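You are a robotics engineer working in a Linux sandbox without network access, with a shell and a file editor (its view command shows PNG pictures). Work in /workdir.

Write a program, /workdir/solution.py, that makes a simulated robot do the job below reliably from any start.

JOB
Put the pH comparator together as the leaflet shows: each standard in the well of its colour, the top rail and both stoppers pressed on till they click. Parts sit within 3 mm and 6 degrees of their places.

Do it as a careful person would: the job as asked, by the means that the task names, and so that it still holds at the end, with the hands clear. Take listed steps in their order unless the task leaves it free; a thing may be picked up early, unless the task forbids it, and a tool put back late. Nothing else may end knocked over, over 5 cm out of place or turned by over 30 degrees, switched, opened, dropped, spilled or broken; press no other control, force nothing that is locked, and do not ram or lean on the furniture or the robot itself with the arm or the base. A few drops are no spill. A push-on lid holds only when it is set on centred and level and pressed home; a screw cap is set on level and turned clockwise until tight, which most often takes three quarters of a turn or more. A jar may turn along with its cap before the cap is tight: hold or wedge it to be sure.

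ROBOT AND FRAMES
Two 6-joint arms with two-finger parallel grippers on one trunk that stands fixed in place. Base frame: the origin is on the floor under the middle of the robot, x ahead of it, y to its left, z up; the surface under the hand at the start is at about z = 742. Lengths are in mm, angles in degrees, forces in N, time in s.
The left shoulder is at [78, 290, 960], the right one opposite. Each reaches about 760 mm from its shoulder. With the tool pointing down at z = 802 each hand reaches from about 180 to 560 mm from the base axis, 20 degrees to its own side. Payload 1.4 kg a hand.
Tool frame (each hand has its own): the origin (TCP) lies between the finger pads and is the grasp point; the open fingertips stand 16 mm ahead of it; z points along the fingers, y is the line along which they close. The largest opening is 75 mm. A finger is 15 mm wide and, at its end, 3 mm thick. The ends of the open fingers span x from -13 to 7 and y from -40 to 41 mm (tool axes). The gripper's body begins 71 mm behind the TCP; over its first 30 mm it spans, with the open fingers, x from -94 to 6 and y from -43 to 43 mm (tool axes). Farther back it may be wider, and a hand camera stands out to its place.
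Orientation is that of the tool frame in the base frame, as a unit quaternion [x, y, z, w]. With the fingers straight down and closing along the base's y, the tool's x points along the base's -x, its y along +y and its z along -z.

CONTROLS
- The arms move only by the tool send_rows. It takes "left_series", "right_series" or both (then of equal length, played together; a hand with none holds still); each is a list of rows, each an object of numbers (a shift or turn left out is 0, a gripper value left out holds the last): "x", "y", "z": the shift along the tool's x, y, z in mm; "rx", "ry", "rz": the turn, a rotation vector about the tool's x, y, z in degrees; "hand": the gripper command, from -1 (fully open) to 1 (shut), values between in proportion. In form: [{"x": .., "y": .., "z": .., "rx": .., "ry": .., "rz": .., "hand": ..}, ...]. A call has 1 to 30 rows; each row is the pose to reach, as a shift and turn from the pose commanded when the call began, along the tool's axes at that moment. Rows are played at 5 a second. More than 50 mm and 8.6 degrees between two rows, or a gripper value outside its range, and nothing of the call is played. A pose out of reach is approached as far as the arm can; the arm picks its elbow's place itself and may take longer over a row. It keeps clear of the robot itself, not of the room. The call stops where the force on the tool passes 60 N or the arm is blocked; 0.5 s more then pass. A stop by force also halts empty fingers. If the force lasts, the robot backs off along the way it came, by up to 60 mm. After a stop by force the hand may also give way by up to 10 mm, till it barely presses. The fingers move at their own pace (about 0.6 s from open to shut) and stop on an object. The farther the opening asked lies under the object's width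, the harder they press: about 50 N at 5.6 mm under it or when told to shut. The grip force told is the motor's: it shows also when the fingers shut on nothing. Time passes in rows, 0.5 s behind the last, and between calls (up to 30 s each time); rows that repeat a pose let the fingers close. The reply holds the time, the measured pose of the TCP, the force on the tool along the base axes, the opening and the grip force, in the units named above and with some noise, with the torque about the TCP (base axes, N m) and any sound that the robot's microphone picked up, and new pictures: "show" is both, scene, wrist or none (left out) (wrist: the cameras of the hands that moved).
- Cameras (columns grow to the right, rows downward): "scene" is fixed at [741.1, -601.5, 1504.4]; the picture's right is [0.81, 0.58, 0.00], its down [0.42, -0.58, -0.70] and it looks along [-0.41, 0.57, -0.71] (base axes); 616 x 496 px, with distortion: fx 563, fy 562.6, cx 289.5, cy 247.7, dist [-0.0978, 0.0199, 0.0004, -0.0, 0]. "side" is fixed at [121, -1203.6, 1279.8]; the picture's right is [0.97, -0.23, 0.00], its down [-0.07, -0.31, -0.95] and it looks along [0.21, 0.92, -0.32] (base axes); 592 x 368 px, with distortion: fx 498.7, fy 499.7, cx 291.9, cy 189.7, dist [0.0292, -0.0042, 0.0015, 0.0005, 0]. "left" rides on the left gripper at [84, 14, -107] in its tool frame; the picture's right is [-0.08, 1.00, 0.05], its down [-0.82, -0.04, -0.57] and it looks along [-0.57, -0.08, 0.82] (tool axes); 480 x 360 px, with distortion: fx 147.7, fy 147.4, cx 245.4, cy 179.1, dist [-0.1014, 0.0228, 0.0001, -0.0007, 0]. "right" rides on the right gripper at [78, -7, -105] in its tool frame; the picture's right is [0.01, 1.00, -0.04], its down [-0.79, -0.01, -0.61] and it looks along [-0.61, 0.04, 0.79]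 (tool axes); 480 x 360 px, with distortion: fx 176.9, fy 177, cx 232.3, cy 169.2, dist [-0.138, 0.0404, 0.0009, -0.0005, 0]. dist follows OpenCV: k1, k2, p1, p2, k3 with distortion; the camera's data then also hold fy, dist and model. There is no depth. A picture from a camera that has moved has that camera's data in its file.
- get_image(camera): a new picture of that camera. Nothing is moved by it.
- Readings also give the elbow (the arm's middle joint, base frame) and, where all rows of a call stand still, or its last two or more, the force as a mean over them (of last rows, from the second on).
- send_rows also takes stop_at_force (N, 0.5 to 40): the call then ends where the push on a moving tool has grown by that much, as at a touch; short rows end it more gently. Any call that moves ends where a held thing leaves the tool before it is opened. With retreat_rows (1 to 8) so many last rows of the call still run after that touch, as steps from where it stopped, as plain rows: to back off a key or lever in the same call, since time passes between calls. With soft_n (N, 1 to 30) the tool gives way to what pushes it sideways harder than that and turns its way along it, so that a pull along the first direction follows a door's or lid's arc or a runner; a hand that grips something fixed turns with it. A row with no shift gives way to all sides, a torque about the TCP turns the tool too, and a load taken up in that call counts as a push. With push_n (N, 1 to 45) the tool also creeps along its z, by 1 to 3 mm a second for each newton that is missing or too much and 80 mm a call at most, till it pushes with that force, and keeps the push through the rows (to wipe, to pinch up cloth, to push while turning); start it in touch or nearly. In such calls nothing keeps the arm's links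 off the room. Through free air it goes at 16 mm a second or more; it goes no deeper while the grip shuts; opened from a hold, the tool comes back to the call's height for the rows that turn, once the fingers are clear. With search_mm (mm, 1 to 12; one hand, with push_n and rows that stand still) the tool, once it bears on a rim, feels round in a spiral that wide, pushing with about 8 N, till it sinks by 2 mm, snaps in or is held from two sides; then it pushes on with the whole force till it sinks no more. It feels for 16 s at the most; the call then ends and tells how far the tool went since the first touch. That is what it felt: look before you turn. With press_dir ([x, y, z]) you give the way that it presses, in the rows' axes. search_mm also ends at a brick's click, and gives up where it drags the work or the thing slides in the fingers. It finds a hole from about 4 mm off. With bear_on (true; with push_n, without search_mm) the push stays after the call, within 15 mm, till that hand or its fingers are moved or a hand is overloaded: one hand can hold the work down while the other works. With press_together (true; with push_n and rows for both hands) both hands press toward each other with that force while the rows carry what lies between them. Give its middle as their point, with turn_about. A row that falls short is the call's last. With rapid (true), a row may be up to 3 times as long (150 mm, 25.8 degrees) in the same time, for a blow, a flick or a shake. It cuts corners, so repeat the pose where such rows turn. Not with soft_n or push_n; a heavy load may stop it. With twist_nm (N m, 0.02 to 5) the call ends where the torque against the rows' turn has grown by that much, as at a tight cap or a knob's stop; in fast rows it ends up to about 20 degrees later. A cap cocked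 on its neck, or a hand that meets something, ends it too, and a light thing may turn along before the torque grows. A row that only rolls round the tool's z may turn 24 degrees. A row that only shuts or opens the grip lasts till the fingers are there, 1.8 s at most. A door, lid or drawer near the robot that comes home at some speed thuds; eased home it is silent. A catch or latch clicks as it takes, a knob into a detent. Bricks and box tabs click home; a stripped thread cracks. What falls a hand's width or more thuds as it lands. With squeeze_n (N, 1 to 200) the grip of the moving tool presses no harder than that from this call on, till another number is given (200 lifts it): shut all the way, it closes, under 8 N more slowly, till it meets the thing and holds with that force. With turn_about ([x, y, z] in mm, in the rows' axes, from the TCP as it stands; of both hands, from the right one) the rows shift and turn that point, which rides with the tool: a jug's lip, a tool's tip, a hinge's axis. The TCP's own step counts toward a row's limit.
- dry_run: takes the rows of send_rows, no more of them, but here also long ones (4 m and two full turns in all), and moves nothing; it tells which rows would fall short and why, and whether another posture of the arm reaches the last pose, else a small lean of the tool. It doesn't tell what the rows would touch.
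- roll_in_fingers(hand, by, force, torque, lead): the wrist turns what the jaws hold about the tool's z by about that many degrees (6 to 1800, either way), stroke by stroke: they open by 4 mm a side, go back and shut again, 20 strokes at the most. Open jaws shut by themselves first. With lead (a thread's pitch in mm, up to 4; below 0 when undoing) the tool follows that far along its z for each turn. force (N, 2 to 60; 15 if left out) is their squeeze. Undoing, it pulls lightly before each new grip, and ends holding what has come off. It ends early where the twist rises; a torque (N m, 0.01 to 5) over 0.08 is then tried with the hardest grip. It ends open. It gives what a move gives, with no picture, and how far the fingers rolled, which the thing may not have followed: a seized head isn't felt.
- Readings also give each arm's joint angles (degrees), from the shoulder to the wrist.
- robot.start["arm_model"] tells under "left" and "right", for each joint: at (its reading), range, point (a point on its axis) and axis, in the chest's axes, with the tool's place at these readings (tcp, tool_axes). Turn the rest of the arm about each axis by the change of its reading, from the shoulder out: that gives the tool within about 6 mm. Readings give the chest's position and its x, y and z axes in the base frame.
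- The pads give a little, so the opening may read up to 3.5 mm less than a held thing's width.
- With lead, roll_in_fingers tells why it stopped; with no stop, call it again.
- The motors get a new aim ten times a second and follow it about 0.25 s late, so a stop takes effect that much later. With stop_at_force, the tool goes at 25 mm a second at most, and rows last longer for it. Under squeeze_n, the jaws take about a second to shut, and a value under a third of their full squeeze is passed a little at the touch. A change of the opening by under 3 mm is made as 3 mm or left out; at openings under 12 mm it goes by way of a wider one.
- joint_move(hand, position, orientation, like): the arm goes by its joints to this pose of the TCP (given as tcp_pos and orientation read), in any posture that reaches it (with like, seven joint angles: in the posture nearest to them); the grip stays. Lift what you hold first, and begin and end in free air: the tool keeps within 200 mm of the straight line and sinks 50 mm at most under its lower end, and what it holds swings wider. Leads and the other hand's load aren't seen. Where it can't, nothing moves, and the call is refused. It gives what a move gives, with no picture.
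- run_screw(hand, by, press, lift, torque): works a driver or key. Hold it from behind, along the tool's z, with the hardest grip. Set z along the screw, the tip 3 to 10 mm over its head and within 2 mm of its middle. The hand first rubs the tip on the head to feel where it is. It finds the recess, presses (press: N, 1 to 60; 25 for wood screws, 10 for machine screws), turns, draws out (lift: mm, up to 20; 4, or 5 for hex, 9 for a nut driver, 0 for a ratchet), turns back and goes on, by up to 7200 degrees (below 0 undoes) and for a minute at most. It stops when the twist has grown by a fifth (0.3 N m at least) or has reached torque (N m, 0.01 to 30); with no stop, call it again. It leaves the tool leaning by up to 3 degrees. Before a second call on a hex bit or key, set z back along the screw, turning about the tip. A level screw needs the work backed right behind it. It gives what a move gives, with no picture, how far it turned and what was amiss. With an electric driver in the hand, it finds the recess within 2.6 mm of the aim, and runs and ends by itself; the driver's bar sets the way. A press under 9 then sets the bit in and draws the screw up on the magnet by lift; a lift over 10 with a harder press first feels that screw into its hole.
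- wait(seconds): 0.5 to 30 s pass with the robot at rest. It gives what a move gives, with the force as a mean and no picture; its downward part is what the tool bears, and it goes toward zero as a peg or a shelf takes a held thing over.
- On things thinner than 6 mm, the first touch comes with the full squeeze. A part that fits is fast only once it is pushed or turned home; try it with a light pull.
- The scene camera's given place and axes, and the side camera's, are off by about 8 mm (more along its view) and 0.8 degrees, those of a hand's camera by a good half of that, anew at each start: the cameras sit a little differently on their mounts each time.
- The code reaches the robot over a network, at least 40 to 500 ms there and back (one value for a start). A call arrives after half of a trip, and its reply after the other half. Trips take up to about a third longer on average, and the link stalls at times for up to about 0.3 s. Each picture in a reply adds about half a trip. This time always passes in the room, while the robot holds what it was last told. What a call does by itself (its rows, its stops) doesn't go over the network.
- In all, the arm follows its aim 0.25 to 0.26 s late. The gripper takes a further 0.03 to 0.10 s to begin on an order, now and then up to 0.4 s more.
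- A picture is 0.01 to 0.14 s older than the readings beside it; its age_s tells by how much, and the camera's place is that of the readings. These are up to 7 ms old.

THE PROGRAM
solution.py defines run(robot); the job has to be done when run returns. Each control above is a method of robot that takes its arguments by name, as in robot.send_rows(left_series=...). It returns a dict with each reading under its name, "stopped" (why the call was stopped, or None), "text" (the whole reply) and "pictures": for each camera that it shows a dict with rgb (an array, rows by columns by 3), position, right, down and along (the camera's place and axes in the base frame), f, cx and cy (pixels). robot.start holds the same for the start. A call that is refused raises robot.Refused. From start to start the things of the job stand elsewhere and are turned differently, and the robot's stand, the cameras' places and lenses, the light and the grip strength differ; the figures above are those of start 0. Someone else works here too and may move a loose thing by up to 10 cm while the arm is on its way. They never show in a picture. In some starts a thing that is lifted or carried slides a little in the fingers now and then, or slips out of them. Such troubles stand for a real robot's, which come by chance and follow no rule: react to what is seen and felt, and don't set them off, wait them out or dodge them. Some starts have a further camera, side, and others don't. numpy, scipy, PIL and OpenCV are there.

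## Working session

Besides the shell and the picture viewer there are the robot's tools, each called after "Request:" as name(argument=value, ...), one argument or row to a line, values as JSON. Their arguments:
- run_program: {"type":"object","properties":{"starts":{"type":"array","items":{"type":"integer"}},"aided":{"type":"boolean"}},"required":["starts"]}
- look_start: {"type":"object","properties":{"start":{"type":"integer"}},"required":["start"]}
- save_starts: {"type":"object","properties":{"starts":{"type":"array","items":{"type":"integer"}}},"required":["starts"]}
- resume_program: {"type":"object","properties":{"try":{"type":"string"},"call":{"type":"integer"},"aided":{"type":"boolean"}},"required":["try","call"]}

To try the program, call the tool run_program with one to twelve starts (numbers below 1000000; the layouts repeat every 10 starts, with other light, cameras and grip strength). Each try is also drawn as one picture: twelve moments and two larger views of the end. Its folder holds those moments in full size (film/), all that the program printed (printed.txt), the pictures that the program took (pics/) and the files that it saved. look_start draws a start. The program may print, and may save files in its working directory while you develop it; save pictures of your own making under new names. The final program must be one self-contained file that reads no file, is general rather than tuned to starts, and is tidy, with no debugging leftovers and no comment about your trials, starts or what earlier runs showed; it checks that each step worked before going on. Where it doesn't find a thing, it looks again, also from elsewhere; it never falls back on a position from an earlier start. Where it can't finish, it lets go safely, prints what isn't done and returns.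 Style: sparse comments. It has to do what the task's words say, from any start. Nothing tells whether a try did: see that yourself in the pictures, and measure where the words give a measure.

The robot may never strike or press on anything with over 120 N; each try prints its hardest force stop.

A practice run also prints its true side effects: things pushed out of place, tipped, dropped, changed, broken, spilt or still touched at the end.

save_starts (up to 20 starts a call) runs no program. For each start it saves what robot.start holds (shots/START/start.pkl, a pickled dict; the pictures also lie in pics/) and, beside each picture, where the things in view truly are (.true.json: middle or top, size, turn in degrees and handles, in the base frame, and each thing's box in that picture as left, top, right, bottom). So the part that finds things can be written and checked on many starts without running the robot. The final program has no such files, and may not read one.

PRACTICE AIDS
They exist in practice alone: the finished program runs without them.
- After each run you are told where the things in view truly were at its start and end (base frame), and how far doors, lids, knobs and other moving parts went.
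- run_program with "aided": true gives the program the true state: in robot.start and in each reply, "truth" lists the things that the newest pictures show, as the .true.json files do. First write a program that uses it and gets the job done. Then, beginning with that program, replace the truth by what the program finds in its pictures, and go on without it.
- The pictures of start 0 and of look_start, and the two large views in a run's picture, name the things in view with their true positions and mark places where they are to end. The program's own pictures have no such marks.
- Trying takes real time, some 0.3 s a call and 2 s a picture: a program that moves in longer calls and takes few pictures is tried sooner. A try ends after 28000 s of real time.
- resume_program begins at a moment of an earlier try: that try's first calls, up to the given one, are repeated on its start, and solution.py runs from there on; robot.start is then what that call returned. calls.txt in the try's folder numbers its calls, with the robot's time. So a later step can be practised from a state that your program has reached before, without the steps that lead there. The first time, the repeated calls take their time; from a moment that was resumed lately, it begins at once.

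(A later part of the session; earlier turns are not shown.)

```bash
cd /workdir && ls && wc -l src/*.py && cat b.sh ed.py && cat src/d_arm.py
```

```text
__pycache__
an.sh
b.sh
bias.py
dev
dr.py
e.py
e2.py
ed.py
fit0.pkl
fl.py
lib.py
mk.py
mont.py
o.sh
ph.py
ph.sh
pics
pl.py
pr.py
rc.py
runs
shots
sl.py
solution.py
src
st.py
start0
t.py
t1.py
t2.py
t3.py
t4.py
tr.py
up.py
v
  196 src/a_geom.py
   43 src/b_kit.py
  199 src/c_vis.py
  183 src/c_wfind.py
  370 src/d_arm.py
  196 src/e_plan.py
  541 src/f_job.py
   21 src/x_exp.py
    1 src/x_full.py
   18 src/x_noise.py
    9 src/x_res.py
   55 src/z_dev.py
 1832 total
cd /workdir; cat src/[a-w]_*.py src/${1:-x_exp}.py src/z_dev.py > solution.py; python3 -m py_compile solution.py
class F:
    def __init__(s,p): s.p='/workdir/src/'+p+'.py'; s.s=open(s.p).read()
    def __enter__(s): return s
    def __exit__(s,e,*a):
        if e is None: open(s.p,'w').write(s.s)
    def rep(s,a,b):
        assert s.s.count(a)==1,(s.s.count(a),a)
        s.s=s.s.replace(a,b)
    def cut(s,a,b,new):
        i=s.s.index(a); j=s.s.index(b,i) if b else len(s.s); s.s=s.s[:i]+new+s.s[j:]
# ---------------------------------------------------------------- arms

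JOINTS = [0, 1, 3, 4, 5, 6]
TRUNK = Box(-200, 148, -417, 417, -180, -85)
HULL = [(60, 0, -150), (75, 0, -110), (-44, 38, -60), (-44, -38, -60)]


class Linkage:
    """Closed-form kinematics of one arm in the base frame, for single poses or stacks of them."""

    def __init__(self, model, chest):
        self.rest, self.limits = np.array(model["at"])[JOINTS], np.array(model["range"])[JOINTS].T
        P, A = np.array(model["point"])[JOINTS] + chest, np.array(model["axis"])[JOINTS]
        R = Rotation.from_matrix(np.transpose(model["tool_axes"])).as_matrix()
        self.chest, self.foot, self.swing = chest, P[0], heading(P[3] - P[0])
        out = about(2, self.swing)[:, 0]
        wrist = P[4] + A[4] * ((P[5] - P[4]) @ A[4])
        self.wrist = (wrist - model["tcp"] - chest) @ R
        self.links = np.diff([(p - P[0]) @ (out + 1j * UP) for p in (*P[:4], wrist)])
        self.sign = np.sign([A[0, 2], *(A[1:4] @ np.cross(UP, out)), A[4] @ out, -A[5] @ R[:, 2]])
        self.bend = self.wrist_angles(self.swing, R)
        self.limits[0, 2] = self.rest[2] - np.angle(self.links[1] / self.links[2], deg=True) + 7

    @staticmethod
    def wrist_angles(swing, R):
        M = about(2, -swing) @ R @ DOWN
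        return np.degrees(np.stack([np.arctan2(M[..., 0, 2], M[..., 2, 2]), -np.arcsin(np.clip(M[..., 1, 2], -1, 1)),
                                    np.arctan2(M[..., 1, 0], M[..., 1, 1])], -1))

    def chain(self, q, stretch=0):
        """Upper arm, forearm and wrist link as complex numbers, outward + i * up."""
        d = (q - self.rest) * self.sign
        return self.links[1:] * (1 + stretch / abs(self.links[1:])) * np.exp(-1j * np.radians(np.cumsum(d[..., 1:4], -1)))

    def forward(self, q, stretch=0):
        d = (q - self.rest) * self.sign
        w = self.links[0] + self.chain(q, stretch).sum(-1)
        Z = about(2, self.swing + d[..., 0])
        R = (Z @ about(1, self.bend[0] + d[..., 1:4].sum(-1)) @ about(0, self.bend[1] + d[..., 4])
             @ about(2, self.bend[2] + d[..., 5]) @ DOWN)
        return pose(self.foot + Z[..., 0] * w.real[..., None] + UP * w.imag[..., None] - R @ self.wrist, R)

    def inverse(self, T, stretch=0):
        upper, fore, last = self.links[1:] * (1 + stretch / abs(self.links[1:]))
        w = T[..., :3, 3] + T[..., :3, :3] @ self.wrist - self.foot
        bend = wrap(self.wrist_angles(heading(w), T[..., :3, :3]) - self.bend)
        z = np.hypot(w[..., 0], w[..., 1]) + 1j * w[..., 2] - self.links[0] - last * np.exp(-1j * np.radians(bend[..., 0]))
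        cosine = (abs(z) ** 2 + abs(upper) ** 2 - abs(fore) ** 2) / (2 * abs(z) * abs(upper))
        elbow = z / abs(z) * abs(upper) * np.exp(1j * np.arccos(np.clip(cosine, -1, 1)))
        a, b = -np.angle(elbow / upper, deg=True), -np.angle((z - elbow) / fore, deg=True)
        d = np.stack([heading(w) - self.swing, a, b - a, bend[..., 0] - b, bend[..., 1], bend[..., 2]], -1)
        return self.rest + d * self.sign

    def loads(self, q):
        """Rough gravity torques on the joints, N m."""
        upper, fore, last = np.moveaxis(self.chain(q).real, -1, 0) / 1000
        lean = -0.4 * np.sin(np.radians(self.bend[1] + (q[..., 4] - self.rest[4]) * self.sign[4]))
        return np.stack([0 * last, 30 * upper + 19 * fore + 19 * last, 19 * (fore + last), 19 * last, lean, 0 * last], -1) * self.sign

    def room(self, q):
        """Degrees left to the nearest joint limit; fewer near full stretch, the trunk or the shoulder."""
        X = apply(self.forward(q), HULL)
        free = np.minimum(TRUNK.distance(X - self.chest) - 55, norm(X - self.foot - 60 * UP, axis=-1) - 108)
        return np.minimum(np.minimum((q - self.limits[0]) * [1, 1, 0.4, 1, 1, 1], self.limits[1] - q).min(-1), free.min(-1) / 3)


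# An arm's unknowns: joint zeros, backlash, sag, link lengths, camera mount, stand and the kit's scale.
ZERO, PLAY, SAG, STRETCH, MOUNT, STAND, SCALE = np.s_[0:6, 6:12, 12:18, 18:21, 21:27, 27:33, 33]
GUESS = np.r_[[0] * 6, 0.17, 0.1, 0.05, 0.05, 0.1, 0.08, 0, 0.08, 0, 0.5, 0.85, 0, [0] * 13, 1.0, 0, 1.02]
DOUBT = np.r_[2, 2, 2, 3, 3, 3, [0.06] * 6, 0.01, 0.07, 0.12, 0.3, 0.4, 0.01, [1.2] * 3, [4] * 3, [0.5] * 3,
              20, 20, 15, 0.5, 0.6, 3, 0.05]
JITTER = np.diag(np.square([0.5, 0.5, 0.5, 0.14, 0.14, 0.14]))
# How far each joint trails its command, in degrees: by itself, and more for each N m that it bears.
DRAG, LOAD_DRAG = np.array([[0.42, 0.47, 0.68, 0.8, 0.86, 0.8], [0, 0.12, 0.05, 0, 1.15, 0]])
# How far each joint gives to a N m, and the share of the arm's weight that the motors leave unborne.
GIVE, DROOP = np.degrees(1 / np.array([80, 80, 80, 10, 10, 10])), 0.045
ROW_KEYS = ("x", "y", "z", "rx", "ry", "rz")


class Arm:
    """One arm: a self-calibrating model of where it truly is, and moves that allow for joint friction."""

    def __init__(self, robot, side):
        self.robot, self.side = robot, side
        self.linkage = Linkage(robot.start["arm_model"][side], np.array(robot.start["chest position"]))
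        self.x, self.spread, self.sightings = GUESS.copy(), np.diag(DOUBT ** 2), []
        self.kit = pose()
        self.trim, self.lag = np.zeros(6), np.zeros(6)
        self.held = self.grip = None
        self.snapped, self.shunned = False, []
        self.read(robot.start)
        self.command, self.synced = self.reading, False
        self.bracket = inv(self.reading) @ View(robot.start["pictures"][side]).T

    def read(self, reply):
        def get(key):
            return np.array(reply[f"{self.side}_{key}"], float)

        told = pose(get("tcp_pos"), Rotation.from_quat(get("orientation")).as_matrix())
        q = get("joint angles")[JOINTS]
        r, A = jacobian(lambda x: np.r_[(x - q) / 0.04, offset(self.linkage.forward(x), told) / 0.08], q)
        self.q = q - np.linalg.lstsq(A, r, rcond=None)[0]
        self.reading = self.linkage.forward(self.q)
        self.gap, self.force, self.reply = float(get("finger_gap")), get("wrist_force"), reply
        self.listen(reply)

    def listen(self, reply):
        self.snapped |= any(row.startswith("heard") and ("snap" in row or "click" in row) for row in reply["text"].splitlines())

    def call(self, control, **arguments):
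        try:
            self.read(getattr(self.robot, control)(**arguments))
            hitch = self.reply["stopped"] or "out of reach" * ("out of reach" in self.reply["text"])
        except self.robot.Refused as refusal:
            hitch = str(refusal)
        if hitch:
            self.command, self.synced = self.reading, False
        if self.held:
            self.held.T = self.tool @ self.grip
            if not self.clasps(self.held):
                self.held, hitch = None, "the part slipped out"
        if hitch:
            raise Setback(f"{self.side} hand: {hitch}")

    def tool_at(self, q, lag, x):
        true = q + x[ZERO] - x[PLAY] * lag + x[SAG] * self.linkage.loads(q)
        T = inv(nudged(self.kit, x[STAND])) @ self.linkage.forward(true, x[STRETCH])
        T[..., :3, 3] /= x[SCALE]
        return T

    def camera_on_tool(self, x):
        T = nudged(self.bracket, x[MOUNT])
        T[:3, 3] /= x[SCALE]
        return T

    @property
    def tool(self):
        return self.tool_at(self.q, self.lag, self.x)

    @property
    def foot(self):
        return apply(inv(nudged(self.kit, self.x[STAND])), self.linkage.foot) / self.x[SCALE]

    def joints_for(self, T):
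        T = nudged(self.kit, self.x[STAND]) @ pose(T[..., :3, 3] * self.x[SCALE], T[..., :3, :3])
        q = self.linkage.inverse(T, self.x[STRETCH]) - self.x[ZERO]
        return q - self.x[SAG] * self.linkage.loads(q - self.x[SAG] * self.linkage.loads(q))

    def room(self, T):
        return self.linkage.room(self.joints_for(T))

    # -- seeing

    def hand_mask(self, view):
        mask, back = np.zeros_like(view.mask), inv(nudged(self.bracket, self.x[MOUNT]))

        def fill(points, grow):
            u = view.lens(apply(back, points))[:, None] + grow * circle(0, 1, 8)[:, :2]
            cv2.fillConvexPoly(mask, cv2.convexHull(u.reshape(-1, 2).round().astype(np.int32)), 255)

        for side, k in itertools.product((-1, 1), range(len(FINGER) - 1)):
            fill([(x, side * (self.gap / 2 + t), z) for z, x0, x1, thick in FINGER[k:k + 2]
                  for x in (x0, x1) for t in (0, thick)], 2.5 + 1.5 * k)
        fill(grid((-90, 10), np.linspace(-47, 47, 5), (-62, -101)).T, 9)
        fill(grid((-70, -15), (-30, 30), (-100, -130, -150)).T, 9)
        return mask

    def predict(self, q, lag, T):
        """How far camera pose T is from the model's, and the model's derivative by its unknowns."""
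        r, A = jacobian(lambda x: offset(T, self.tool_at(q, lag, x) @ self.camera_on_tool(x)), self.x, 1e-4)
        return r, -A

    def look(self, block, parts):
        """Take a picture, find the camera's pose from block and board, and learn from it."""
        reply = self.robot.get_image(camera=self.side)
        self.listen(reply)
        view = View(reply["pictures"][self.side])
        view.mask = self.hand_mask(view)
        view.T = guess = self.tool @ self.camera_on_tool(self.x)
        A = self.predict(self.q, self.lag, guess)[1]
        spread = A @ self.spread @ A.T + JITTER
        seen = locate_camera(view, spread, block, parts, len(self.sightings) < 8)
        if seen:
            soften = inv(np.eye(6) + seen[0] @ JITTER)
            self.learn((self.q, self.lag, guess, soften @ seen[0], soften @ seen[1]))
        view.tool = view.T @ inv(self.camera_on_tool(self.x))
        view.error = offset(view.tool, self.tool)
        return view

    def learn(self, sighting):
        self.sightings.append(sighting)
        anew = len(self.sightings) <= 12
        for _ in range(3 if anew else 1):
            H = np.diag(DOUBT ** -2.0) if anew else inv(self.spread)
            b = H @ (GUESS - self.x) * anew
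            for q, lag, T, info, pull in self.sightings if anew else [sighting]:
                r, A = self.predict(q, lag, T)
                H, b = H + A.T @ info @ A, b + A.T @ (info @ r + pull)
            self.spread = inv(H)
            self.x = self.x + self.spread @ b

    # -- moving

    def send(self, commands, gap=None):
        """Play joint commands as rows. Rows count from the last commanded pose, so that is tracked."""
        commands = np.clip(commands, self.linkage.limits[0] + 1, self.linkage.limits[1] - 1)
        poses = [self.command]
        for T in self.linkage.forward(commands):
            last, d = poses[-1], offset(T, poses[-1])
            n = 1 + int(max(norm(d[:3]) / 48, norm(d[3:]) / 8.3))
            poses += [nudged(last, d * (k + 1) / n) for k in range(n)]
        hand = {} if gap is None else {"hand": float(np.clip(1 - gap / 37.5, -1, 1))}
        for first in range(1, len(poses), 30):
            steps = [offset(inv(self.command) @ T, pose()) for T in poses[first:first + 30]]
            steps = [np.r_[s[:3].round(1), s[3:].round(2)] for s in steps]
            rows = [dict(zip(ROW_KEYS, map(float, s)), **hand) for s in steps]
            self.command = self.command @ nudged(pose(), steps[-1])
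            self.call("send_rows", **{self.side + "_series": rows})
            trail = self.linkage.inverse(self.command) - self.q
            self.lag = np.where(abs(trail) > 0.5 * self.drag(self.q), np.sign(trail), self.lag)

    def drag(self, q):
        return DRAG + LOAD_DRAG * abs(self.linkage.loads(q))

    def sync(self, q=None):
        """Give an absolute command, after which the commanded pose is known exactly."""
        q = np.clip(self.q if q is None else q, self.linkage.limits[0] + 3, self.linkage.limits[1] - 3)
        T = self.linkage.forward(q)
        p, quat = T[:3, 3].round(1), Rotation.from_matrix(T[:3, :3]).as_quat().round(3)
        self.command, self.synced = pose(p, Rotation.from_quat(quat).as_matrix()), True
        self.call("joint_move", hand=self.side, position=p.tolist(), orientation=quat.tolist(), like=np.insert(q, 2, 0).tolist())

    def within_limits(self, q):
        if (q < self.linkage.limits[0] + 1).any() or (q > self.linkage.limits[1] - 1).any():
            raise Setback(f"the {self.side} hand can't get there")
        return q

    def lead(self, path, way, gap=None):
        """Take the joints along path, commanding each ahead by its drag in the way that it turns."""
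        ahead = way * (self.drag(path) + self.x[PLAY]) - DROOP * GIVE * self.linkage.loads(path)
        self.send(np.pad(path + ahead + self.trim, ((0, 2), (0, 0)), "edge"), gap)

    def follow(self, path, gap=None):
        way, last = np.zeros_like(path), self.q - self.x[PLAY] * self.lag
        for k, q in enumerate(path):
            way[k] = np.sign(q - last) * (abs(q - last) > 0.06)
            last = np.where(way[k], q, last)
        for k in range(len(path) - 2, -1, -1):
            way[k] = np.where(way[k], way[k], way[k + 1])
        for k in range(1, len(path)):
            way[k] = np.where(way[k], way[k], way[k - 1])
        self.lead(path, way, gap)

    def arc(self, A, B, pace):
        """Joint path from tool pose A to B that sweeps round the arm's foot; pace is units a row."""
        a, b = A[:3, 3] - self.foot, B[:3, 3] - self.foot
        sweep = wrap(heading(b) - heading(a))
        b, twist = about(2, -sweep) @ b, offset(pose(R=about(2, -sweep) @ B[:3, :3]), A)[3:]
        qa, qb = self.joints_for(A), self.within_limits(self.joints_for(B))
        n = int(max(norm(B[:3, 3] - A[:3, 3]), 6 * (norm(twist) + abs(sweep)), 6 * abs(qb - qa)[5]) / pace * 1.5) + 2
        t = np.arange(1, n + 1) / n
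        t = t * t * (3 - 2 * t)
        T = self.tool_at(qa + t[:, None] * (qb - qa), 0, self.x)
        p = self.foot + (about(2, sweep * t) @ (a + t[:, None] * (b - a))[..., None])[..., 0]
        for share in (1, 0.5, 0):
            path = self.joints_for(shifted(T, share * (p - T[:, :3, 3])))
            if self.linkage.room(path).min() > min(2, self.linkage.room(qa), self.linkage.room(qb)) - 0.5:
                break
        return path

    def move(self, *goals, pace=35, gap=None):
        stops = [self.tool, *goals]
        self.follow(np.concatenate([self.arc(A, B, pace) for A, B in zip(stops, goals)]), gap)

    def shift(self, d, pace):
        self.move(shifted(self.tool, d), pace=pace)

    def levers(self, q, point):
        """How a point of the tool's frame moves with each joint, units a degree."""
        return jacobian(lambda q: apply(self.tool_at(q, 0, self.x), point), q)[1]

    def settle(self, T, points, tolerance, most=np.inf, sunk=np.inf):
        """Come down on pose T until these points of the tool's frame are within tolerance of their places.

        Small corrections make the joints stick and jump, so each try lifts off and brings all of them in sliding.
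        False if a try misses by more than most, as when something is in the way, or ends lower than T by sunk.
        """
        q = self.within_limits(self.joints_for(T))
        J = self.levers(q, np.mean(points, axis=0))
        back = np.r_[1, 1.8 * np.sign(J[2, 1:3]), 0, 0, 1.4]
        back[3:5] = np.clip(np.linalg.solve(J[:2, 3:5], -J[:2] @ back), -6, 6)
        for k in range(9):
            self.lead(q + np.outer((1, 1, 1, 1, 0.75, 0.5, 0.25, 0), back), np.outer([1] * 3 + [-1] * 5, np.sign(back)))
            off = apply(T, points) - apply(self.tool, points)
            miss = norm(off * [1, 1, 0.5], axis=1).max()
            print(round(miss, 1), end=' ')  # DBG
            if miss > most or off[:, 2].min() > sunk or self.snapped:
                return False
            if miss < tolerance * (1 + 0.1 * k):
                break
            self.trim = np.clip(self.trim + (q - self.q + self.x[PLAY] * self.lag) / min(k + 1.5, 3), -2, 2)
        return miss < 3 * tolerance

    def press(self, point, most):
        """Bear straight down with a point of the tool, harder and harder until something snaps, then ease off."""
        start = last = self.linkage.inverse(self.command)
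        height = apply(self.tool, point)[2]
        for force in range(4, most + 1, 4):
            command = start - GIVE * force * np.degrees(self.levers(self.q, point)[2]) / 1000
            self.send(np.pad(np.linspace(last, command, 4)[1:], ((0, 1), (0, 0)), "edge"))
            print('   ', self.force, apply(self.tool, point).round(1), self.snapped)  # DBG
            last = command
            if self.snapped or apply(self.tool, point)[2] < height - 10 - force / 2.2:
                break
        self.send(np.linspace(last, start, 5)[1:])

    def fingers(self, gap):
        self.call("send_rows", **{self.side + "_series": [{"hand": float(np.clip(1 - gap / 37.5, -1, 1))}] * 2})

    def clasps(self, part):
        half = part.half_width(self.grip[1])
        return abs(self.gap + 0.6 - 2 * half * self.x[SCALE]) < 1.2 + 0.1 * half

    def hang(self, T):
        """How far the hand and its load reach below the tool's origin."""
        X = hand_points(self, self.gap)
        if self.held:
            X = np.r_[X, apply(self.grip, self.held.corners)]
        return T[2, 3] - apply(T, X)[:, 2].min()

    def above(self, T, height):
        """T raised till the hand and its load clear a height, and drawn in as far as the arm's reach asks."""
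        T = shifted(T, UP * max(0, height + self.hang(T) - T[2, 3]))
        inward = (self.foot - T[:3, 3]) * [1, 1, 0]
        T = shifted(T, np.outer(range(0, 80, 3), inward / norm(inward)))
        return T[np.minimum(self.joints_for(T)[:, 2] - self.linkage.limits[0, 2], 8).argmax()]

    def rise(self):
        """Go straight up out of whatever the hand is in, and on over the top of everything."""
        high = self.above(self.tool, SAFE_Z)
        climb = high[2, 3] - self.tool[2, 3]
        if climb > 8:
            steps = [self.above(self.tool, SAFE_Z - d) for d in np.linspace(climb, 0, int(climb / 8) + 2)[1:]]
            self.follow(self.joints_for(np.array(steps)))

    def travel(self, T, gap=None):
        """Go to T over the top of everything."""
        self.rise()
        if not self.synced:
            self.sync()
        self.trim = np.zeros(6)
        self.move(self.above(T, SAFE_Z), T, gap=gap)

    def park(self):
        """Draw back to the arm's own side, high over the bench."""
        side = np.sign(self.linkage.foot[1])
        self.sync(self.linkage.inverse(pose(self.linkage.foot + [190, 170 * side, 50], aim(40 * side))))

    def viewpoints(self, target, heights, rolls=(0,), sides=(0,)):
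        """Reachable tool poses whose camera has target in the free part of its picture."""
        yaw, pitch, roll, ahead, side, height = grid(range(-100, 101, 20), (-20, -10, 0, 15, 30, 45), rolls,
                                                     (2, 10, 18), sides, heights)
        R = aim(heading(target - self.foot) + yaw, pitch, roll)
        ray = (R @ about(1, -ahead) @ about(0, side))[:, :, 2]
        eye = target + ray * ((height - target[2]) / np.minimum(ray[:, 2], -0.1))[:, None]
        T = pose(eye - R @ self.camera_on_tool(self.x)[:3, 3], R)
        good = (self.room(T) > 6) & (T[:, 2, 3] > SAFE_Z + 16) & (norm(T[:, :2, 3] - self.foot[:2], axis=1) > 190)
        return T[good], eye[good], np.c_[yaw, pitch, ahead][good]
```

```bash
cd /workdir && sed -n 1,420p src/f_job.py
```

```text
# ---------------------------------------------------------------- the job

# The parts in the leaflet's order: name, where its foot ends, and the height of the opening it enters.
STEPS = ([("opal screen", (15.45, 0, 7.5), 25.5)]
         + [(name + " standard", (0, ring[1], 7.5), 26) for name, ring in zip(HUES, RINGS)]
         + [("top rail", (0, 0, 57.5), 66.4)]
         + [(name + " cell", (-40.3, y, 7.5), 20) for name, y in (("middle", 14.9), ("outer", 74.8))]
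         + [(name + " stopper", (-40.3, y, 49), 55.8) for name, y in (("middle", 14.9), ("outer", 74.8))]
         + [("indicator bottle", (-40.3, -67.4, 7.5), 20)])


# Where to aim, try by try, when a part doesn't go in: along the way that the hand leans, and across it.
AIMS = [(0, 0), (-0.9, 0.3), (0.1, -0.9), (0.1, 0.9), (1.2, 0), (-2.1, 0), (-0.4, -1.8), (-0.4, 1.8), (2.6, 0), (0, 0), (-3.4, 0)]
BENCH = (-290, -560), (148, 480)
AROUND = (0, 0), (70, 80), (70, -80), (-70, -80), (-70, 80)
# The share of its edges that a part must show to count as seen in its seat.
PROOF = {"screen": 0.38, "standard": 0.38, "rail": 0.42, "cell": 0.235, "stopper": 0.38, "bottle": 0.3}


class Attempt:
    """One try at getting the held part into a spot, guided by a picture taken just over it."""

    def __init__(self, arm, spot, entry, view):
        self.arm, self.part, self.spot, self.entry, self.view = arm, arm.held, spot, entry, view
        self.leaning = spot.depth > 0 and not self.part.round and tilt(entry) > 1

    def miss(self):
        """Where the part's feet are, from where they are to end."""
        T = inv(self.spot.T) @ nudged(self.arm.tool, self.view.error) @ self.view.grip
        return apply(T, self.part.feet) - apply(self.entry, self.part.feet)

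    def tool(self, P):
        """The tool pose that has the part at the opening, moved by P."""
        return nudged(self.spot.T @ pose(self.spot.depth * UP) @ P @ self.entry @ inv(self.view.grip), -self.view.error)

    def poise(self, T, tolerance):
        # A stopper that has dipped into its cell would draw the cell up with it.
        self.arm.settle(T, apply(self.view.grip, self.part.feet), tolerance, 7, 5 if self.part.kind == "stopper" else np.inf)
        print('at', self.miss()[:2 - self.part.round].ravel().round(1), end=' ')  # DBG

    def lower(self, height, enough):
        """Lower the part toward a height. True if it gets under enough."""
        arm, start, drop = self.arm, self.arm.tool, self.miss()[:, 2].mean() - height
        for more in (0, 2, 4):
            if arm.snapped or more and (self.miss()[:, 2].max() < enough or arm.force[2] > 3):
                break
            arm.move(shifted(start, -(drop + more) * UP), pace=3)
        print('then', self.miss()[:2 - self.part.round].ravel().round(1), round(self.spot.depth), arm.force, end=' ')  # DBG
        return self.miss()[:, 2].max() < enough + 1.5 * self.leaning

    def thread(self, aside, farther):
        """Rub one corner of the screen into the slot, slide it to the slot's end and swing the other one in."""
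        arm, depth, inward = self.arm, self.spot.depth, 3.5 + farther
        end = np.sign(self.spot.T[:3, 1] @ (apply(arm.tool, -170 * UP) - self.spot.T[:3, 3]))
        corner = np.array([0, end * self.part.length, 0])

        def tool(x, y, z, lean, dip):
            return self.tool(pose(corner + (x, -end * y, z), about(1, lean) @ about(0, -end * dip)) @ pose(-corner))

        first, last, lean = 0.9 + aside, -6.5, min(0, tilt(self.entry) - 7)
        if not self.leaning and arm.room(tool(last, inward, -4, lean, 2.2)) < 4:
            first, last, lean = -1.4 + aside, 4, 7
        if tilt(self.entry) > 16:
            self.poise(tool(first, farther / 4, 3, 0, 0), 0.9)
            arm.move(tool(first, 0, -2.5, 0, 0), tool(last, 0, -3, 0, -0.7), tool(-1.5, 0, -3.5, 0, -0.7), pace=2)
            print('rub', self.miss().ravel().round(1), end=' ')  # DBG
            return (abs(self.miss()).max(0) < (1.4, 1.8, depth + 1.5)).all()
        self.poise(tool(first, inward, 3, lean, 2.2), 1.1)
        arm.move(tool(first, inward, -2.5, lean, 2.2), tool(last, inward, -4, lean, 2.2), tool(0, inward, self.leaning - 5, 0, 2.2), pace=2)
        print('way', round(lean), self.miss().ravel().round(1), end=' ')  # DBG
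        for pull in (4, 8):
            if self.miss()[:, 2].min() < depth - 1.5 < self.miss()[:, 2].max():
                arm.move(tool(0, farther - pull, self.leaning - 5, 0, 2.2), tool(0, farther - pull, -7, 0, -pull / 8), tool(0, farther, -7, 0, 0), pace=2)
                print('pull', self.miss().ravel().round(1), end=' ')  # DBG
        return self.miss()[:, 2].max() < depth - 1.5

    def enter(self, along, across):
        """Aim off the middle by so much along and across the hand's heading and go down. True if the part is in."""
        depth, T = self.spot.depth, self.tool(pose(3 * UP))
        if self.part.kind == "screen" and self.spot is self.part.seat:
            inside = self.thread(across, -2.5 * along)
        else:
            along -= 0.9 if self.part.round else 0.3
            self.poise(shifted(T, along * np.cross(T[:3, 1], UP) + across * T[:3, 1] * [1, 1, 0]), 0.8 if depth else 2)
            if not depth:
                return self.lower(-1.5, 0.5) or self.miss()[:, 2].min() < 7
            if self.leaning:
                return self.lower(depth - 2, depth - 0.7) and abs(self.miss()[:, :2]).max() < 1.4
            inside = self.lower(depth - 5.5, depth - 2.5)
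        return inside and (self.leaning or self.lower(-3, 2) or self.miss()[:, 2].mean() < max(depth / 2, 5.5))


class Job:
    def __init__(self, robot):
        self.robot = robot
        self.arms = [Arm(robot, side) for side in ("left", "right")]
        self.parts = [Thing(name, *SHAPES[name.split()[-1]]) for name, _, _ in STEPS]
        self.block = BLOCK.at(pose())
        self.block.spread = np.diag([0.3, 0.3, 0.1]) ** 2
        for part, (_, foot, mouth) in zip(self.parts, STEPS):
            leans = pose(R=about(1, -np.arange(0, 1 if part.round else 28, 3)))
            part.seat = Spot(self.block, pose(foot), mouth - foot[2], leans[:, None] @ turns(part))
            part.merit, part.refuted, part.lost = 0, [], False
        self.active, self.seated, self.silent = None, [], []

    def others(self, part=None):
        return [RACKS, self.block] + [p for p in self.parts if p is not part and p.T is not None]

    def look(self, arm):
        if self.block.distance(arm.tool[:3, 3]) < 70 and len(arm.sightings) > 8:
            self.block.spread = np.diag([2, 2, 0.7]) ** 2
        view = arm.look(self.block, self.others()[2:])
        for part in self.seated:
            part.T = part.seat.T
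        return view

    def use(self, arm):
        if self.active is not arm:
            if self.active:
                self.active.rise()
                self.active.park()
            self.active = arm
            if arm:
                arm.park()

    def view_from(self, choices):
        """A picture from the cheapest of the (cost, arm, tool pose) choices that can be reached."""
        for _, arm, T in sorted(choices, key=lambda choice: choice[0])[:20:5]:
            try:
                self.use(arm)
                arm.travel(arm.above(T, SAFE_Z), None if arm.held else 75)
                return self.look(arm)
            except Setback as setback:
                print(setback)
        raise Trouble("no hand gets to where it can look")

    # -- finding things

    def find_block(self):
        """The kit's rough place in the base frame, from a fixed camera or else from a hand's first picture."""
        first = self.robot.start["pictures"]
        for camera in [camera for camera in ("scene", "side", "left", "right") if camera in first]:
            pictures = first if camera in ("left", "right") else self.robot.get_image(camera=camera)["pictures"]
            view = View(pictures[camera])
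            rings = find_rings(view, (520, 0, 772), 480, range(-40, 41, 2))
            if rings:
                X = view.on_plane(np.array(list(rings.values())), 772)
                step, middle = np.polyfit(np.array(list(rings)) - 3, X, 1)
                return pose(middle - 26 * UP, about(2, heading(step) - 90))
        raise Trouble("no camera shows the block")

    def calibrate(self, arm):
        """Look at the block from postures as unlike each other as can be."""
        self.use(arm)
        T, eye, _ = arm.viewpoints(RINGS[3] - [15, 0, 0], (170, 200, 240, 280), (-25, 0, 25), (-25, 0, 25))
        far = norm(eye - RINGS[3], axis=1)
        keep = (far < max(330, far.min() + 90)) & (T[:, 2, 3] > SAFE_Z + 40)
        T, far = T[keep], far[keep]
        q = arm.joints_for(T) * [2, 1, 0.7, 1, 1.5, 0.7]
        novelty = -far - 4 * abs(q[:, 5])
        taken, views = [], []
        while len(arm.sightings) < 8:
            if len(taken) == 16:
                raise Trouble(f"the {arm.side} hand's camera can't make out the block")
            taken.append(novelty.argmax())
            try:
                arm.move(T[taken[-1]])
                views.append(self.look(arm))
            except Setback:
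                arm.sync()
            novelty = np.min([norm(q - q[k], axis=1) for k in taken], axis=0) - 0.15 * far - 999 * (arm.room(T) < 4)
        return [view for view in views if view.support]

    def scan(self, targets, height=235):
        """Pictures of the targets, each from the arm that gets nearest over it."""
        shots = {arm: [] for arm in sorted(self.arms, key=lambda arm: arm is not self.active)}
        for target in np.array(targets, float):
            choices = []
            for arm in shots:
                T, eye, angles = arm.viewpoints(target, (height,))
                cost = norm(eye[:, :2] - target[:2], axis=1) + abs(angles[:, 0]) + 4 * abs(angles[:, 2] - 10)
                choices += [(c + 60 * (arm is not self.active), arm, t) for c, t in zip(cost, T)]
            if choices:
                shots[min(choices, key=lambda choice: choice[0])[1]].append(choices)
        return [self.view_from(choices) for each in shots.values() for choices in each]

    def recognise(self, views, lo, hi, fallen, least):
        """Give poses to the parts that have none, where the views show them between two corners with the least merit."""
        xs, ys = np.arange(max(lo[0], BENCH[0][0]), min(hi[0], BENCH[1][0])), np.arange(lo[1], hi[1])
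        for kind in ("rail", "screen", "bottle", "standard", "stopper", "cell"):
            wanted = [p for p in self.parts if p.kind == kind and p.T is None]
            for merit, T, near in candidates(wanted[0], views, self.others(), xs, ys, fallen or kind == "stopper") if wanted else ():
                if wanted and merit > least + 0.1 * (not wanted[0].round) and is_free(wanted[0].at(T), self.others()):
                    part = wanted.pop(0)
                    part.hue, part.T, part.merit = colour(near, part.at(T), 0.65 * part.height, self.others())[0], T, merit
        sort_standards([p for p in self.parts if p.kind == "standard" and p not in self.seated])

    def survey(self, views, fallen):
        targets = [(x, y, 20) for k, y in enumerate(range(-420, 400, 125)) for x in (30, -90, -200)[::(-1) ** k]]
        views = views + self.scan(targets)
        self.recognise(views, *BENCH, fallen, 0.15)
        return views

    def prepare(self):
        for arm in self.arms:
            arm.park()
        kit = self.find_block()
        views = []
        for arm in self.arms:
            arm.kit = kit
            views += self.calibrate(arm)
        self.survey(views, fallen=False)
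        for part in self.parts:
            if part.T is None:
                self.search(part)

    def search(self, part):
        """Find a part anew, first near its last place and then everywhere."""
        views, looked, surveyed = [], [], False
        while part.T is not None or not surveyed:
            if part.T is None:
                views, surveyed = self.survey(views, fallen=True), True
            elif len(looked) < 3 and all(norm(part.middle - place) > 110 for place in looked):
                looked.append(part.middle)
                (x, y, _), part.T = part.middle, None
                views += self.scan([(np.clip(x + dx, -210, 90), y + dy, 20) for dx, dy in AROUND])
                self.recognise(views, *(BENCH if surveyed else ((x - 230, y - 260), (x + 230, y + 260))), True, 0.15 if surveyed else 0.28)
            else:
                break
        if part.T is None:
            raise Trouble(f"the {part.name} is nowhere to be seen")
        print('found', part.middle.round(), round(tilt(part.T)), round(heading(part.T[:3, 1]) - 90))  # DBG

    def face_block(self, eye):
        """A picture of the block from about that point of its frame; failing that, from higher up."""
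        for rise in (0, 70, 140):
            choices = []
            for arm in [arm for arm in self.arms if arm.held] or self.arms:
                T, eyes, angles = arm.viewpoints(apply(self.block.T, (0, eye[1] / 2, 45)), range(150, 301, 25), sides=(-15, 0, 15))
                cost = norm(eyes - apply(self.block.T, eye) - rise * UP, axis=1) + abs(angles[:, 2] - 10)
                choices += [(c + 40 * (arm is not self.active), arm, t) for c, t in zip(cost, T)]
            view = self.view_from(choices)
            if view.support:
                return view
        raise Trouble("the block can't be made out")

    # -- carrying

    def confirm(self, part, view):
        """Update a loose part's pose from a close view. False if it doesn't show there."""
        doubt = (3, 3, 0, 0, 0, 3) if part.round else (3, 0.2, 0.3, 0, 0, 1)
        guesses = [((x, y, 0, 0, 0, 0), doubt, 0.05 * bool(x or y)) for x in (-6, 0, 6) for y in (0, -6, 6)[:1 + 2 * part.round]]
        T, support = refit(part, [view], self.others(part), pose(part.middle, about(2, heading(part.T[:3, 1]) - 90)), guesses)
        print('check', offset(T, part.T)[[0, 1, 5]].round(1), round(support, 2), round(view.support, 2), end=' ')  # DBG
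        moved = norm(apply(T, part.feet) - apply(part.T, part.feet), axis=1).max()
        part.T = T
        return support > min(0.22, 0.55 * part.merit) + 0.015 * moved and (part.round or moved < 4)

    def pick(self, arm, part, T, gap):
        self.use(arm)
        arm.grip = inv(T) @ part.T
        over = arm.above(shifted(T, 35 * UP), OVER_Z)
        arm.travel(over, gap)
        arm.settle(over, [TIP], 2)
        view = self.look(arm)
        part.refuted.append(part.T)
        if not self.confirm(part, view):
            raise Setback("it isn't where it was")
        T = nudged(part.T @ inv(arm.grip), -view.error)
        arm.move(shifted(T, 20 * UP), pace=15)
        if not arm.settle(T, [TIP], 1.3, 7):
            raise Setback("the fingers don't get down round it")
        arm.fingers(0)
        if not arm.clasps(part):
            arm.fingers(gap)
            raise Setback("it wasn't between the fingers")
        part.refuted.clear()
        # The pads centre and align the part; what the hand is off along them stays.
        off = offset(inv(nudged(arm.tool, view.error)) @ part.T @ inv(arm.grip), pose())
        print('gap', arm.gap, 'off', off[:3].round(1))  # DBG
        arm.held, arm.grip = part, nudged(pose(), off * [1, 0, 1, 0, 1, 0]) @ arm.grip
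        arm.shift(30 * UP, 8)

    def in_hand(self, arm):
        """A picture that tells where the block is and how the part sits between the fingers."""
        part, view = arm.held, self.look(arm)
        guesses = [((0, y, 0, 0, 0, 0), (0.5, 1, 0.5, 0.7, 0.5, 0.5), 0.02 * abs(y)) for y in (0, -1.5, 1.5)]
        guesses += [((*-slide * view.tool[2, :3], 0, 0, 0), (1, 1, 1, 0.7, 0.5, 0.5), 0.08) for slide in (2.5, 5) if part.round]
        slide = slid_by(view, part.at(view.tool @ arm.grip)) if part.kind == "standard" else 0
        guesses += [((*-slide * arm.grip[:3, 2], 0, 0, 0), (1, 1, 1, 0.7, 0.5, 0.5), 0)] * bool(slide > 2.5)
        T, support = refit(part.at(view.tool @ arm.grip), [view], self.others(part), view.tool, guesses)
        view.grip = inv(view.tool) @ T
        print('\n  in hand', offset(view.grip @ inv(arm.grip), pose()).round(1), round(support, 2), round(view.support, 2), end=' ')  # DBG
        return view

    def line_up(self, arm, spot):
        """Bring the held part over a spot, following the block if that was moved. Returns the entry to use."""
        for _ in range(3):
            (cost,), (entry,) = landings(arm, arm.held, spot, inv(arm.grip)[None], self.others(arm.held))
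            if cost == np.inf:
                break
            print('  lean', round(tilt(entry)), end=' ')  # DBG
            planned, T = spot.T, spot.T @ entry @ inv(arm.grip)
            arm.travel(shifted(T, spot.over * UP))
            arm.settle(shifted(T, spot.over * UP), apply(arm.grip, arm.held.feet), 2)
            view = self.look(arm)
            if spot.base is RACKS or view.support and norm(offset(spot.T, planned)) < 8:
                arm.move(shifted(T, (spot.depth + 14) * UP), pace=10)
                return entry
            self.face_block((-100, 0, 220))
            if not arm.held:
                break
        raise Setback("it can't be lined up with its place")

    def regrip(self, arm, entry):
        """Stand the screen on the wells between loosened fingers, so that it is held level at a known height."""
        part, goal = arm.held, self.block.T @ pose(RINGS[3] - (2, 0, 0)) @ entry
        T = goal @ inv(arm.grip)
        arm.move(shifted(T, 25 * UP), shifted(T, -UP), pace=4)
        arm.held = None
        arm.fingers(13)
        arm.move(T, pace=2)
        arm.fingers(0)
        if not arm.clasps(part):
            raise Setback("it got away from the fingers")
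        arm.held, arm.grip = part, nudged(pose(), offset(inv(arm.tool) @ T, pose()) * [1, 0, 1, 0, 1, 0]) @ arm.grip
        print('regrip', offset(inv(arm.tool) @ T, pose()).round(1), end=' ')  # DBG
        arm.shift(14 * UP, 8)
        arm.move(shifted(part.seat.T @ entry @ inv(arm.grip), (part.seat.depth + 14) * UP), pace=8)

    def put(self, arm, spot):
        """Set the held part into a spot and let go."""
        part, entry = arm.held, self.line_up(arm, spot)
        for k, (along, across) in enumerate(AIMS):
            view = self.in_hand(arm)
            attempt = Attempt(arm, spot, entry, view)
            if abs(attempt.miss()[:, :2]).max() > 15 or not (view.support or spot.base is RACKS):
                raise Setback("its place is no longer under it")
            if attempt.enter(along, across) or arm.snapped:
                break
            # A touch well over the opening shows that the part has slid in the fingers.
            early = attempt.miss()[:, 2].min() - spot.depth
            arm.shift((14 - min(early, 0)) * UP, 8)
            if part.kind == "screen":
                if spot is part.seat and (early > 3.5 or k in (3, 7)):
                    self.regrip(arm, entry)
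            elif early > 3:
                arm.grip = shifted(view.grip, -min(early - 1, 15) * view.tool[2, :3])
        else:
            raise Setback("it won't go in")
        print('\n  released, block', offset(self.block.T, pose())[[0, 1, 5]].round(1))  # DBG
        arm.held, part.T = None, spot.T @ spot.rest
        roomy = part.round and clearance(apply(arm.tool, hand_points(arm, arm.gap + 13)), self.others(part)) > 3
        arm.fingers(arm.gap + 7 + 6 * roomy + attempt.leaning * tilt(entry) / 6)
        if attempt.leaning and not arm.snapped:
            arm.shift(spot.T[:3, 0] * (3 - entry[0, 2] * (part.height - 8)), 2)
        elif abs(arm.tool[2, 1]) > 0.25:
            arm.shift(-18 * arm.tool[:3, 2], 3)
        arm.rise()

    def carry(self, part):
        """Take a part to its seat or a stage nearer; one that won't go in is set aside to be taken anew."""
        cost, target, arm, T, gap = route(self.arms, part, part.seat, self.others(part))
        if cost == np.inf:
            return self.shove(part)
        print(part.name, arm.side, round(180 - tilt(T)), round(cost), 'relay' * (target is not part.seat), end=' ')  # DBG
        self.pick(arm, part, T, gap)
        for spot in [target, *standing_spots(part, self.block, self.others(part)), *lying_spots(part, self.others(part)), target, target]:
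            try:
                self.put(arm, spot)
                return self.search(part) if spot.base is RACKS else None
            except Setback as setback:
                print('!!', setback)  # DBG
                if not arm.held:
                    raise
        raise Trouble(f"the {part.name} can't be set down")

    # -- pressing and pushing

    def poke(self, point, things, shifts=()):
        """Bring shut fingertips to a point given in the block's frame."""
        planned = self.block.T
        arm, T = best_poke(self.arms, apply(planned, point), things, shifts)
        self.use(arm)
        arm.travel(shifted(T, 22 * UP), 0)
        view = self.look(arm)
        if not view.support or norm(offset(self.block.T, planned)) > 8:
            raise Setback("the block isn't where it was")
        arm.settle(nudged(self.block.T @ inv(planned) @ T, -view.error), [TIP], 1.2, 9)
        return arm

    def press(self, part, y, lift, force):
        """Press on a part that sits lift over its seat."""
        arm = self.poke(apply(part.seat.local, (0, y, part.height + lift + 4)), self.others())
        arm.shunned.append(arm.q)
        arm.shift(-6 * UP, 3)
        arm.press(TIP, force)
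        arm.rise()

    def push(self, part, way, length):
        """Push a part in a level direction with the fingertips."""
        corners, stroke = apply(part.T, part.corners), (length + 5) * way
        point = part.middle - way * (np.ptp(corners @ way) / 2 + 9)
        point[2] = corners[:, 2].min() + 6 if part.round else corners[:, 2].max() - 6
        passed = [thing.at(shifted(thing.T, -k * stroke)) for thing in self.others(part) for k in (0, 0.33, 0.67, 1)]
        arm = self.poke(apply(inv(self.block.T), point), [part, *passed], [stroke])
        arm.shift(stroke, 1.5 + length / 20)
        arm.shift(-10 * way, 4)
        arm.rise()

    def shove(self, part):
        """Slide a part out from beside whatever keeps the fingers off it."""
        things = self.others(part)
        ends = np.outer((0.15, 0.85), UP) * part.height if part.round else part.feet + 0.75 * part.height * UP
        core = apply(part.T, np.linspace(*ends, 25))
        room = min(part.radius, *(thing.distance(core).min() for thing in things)) - 2
        ways = about(2, heading(part.T[:3, 1]) + np.arange(0, 360, 30 if part.round else 180))[:, :, 0]
        for length, way in itertools.product((30, 45, 60, 75), ways):
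            swept = core + np.linspace(0, length + 12, 20)[:, None, None] * way
            if (all(thing.distance(swept).min() > room for thing in things)
```

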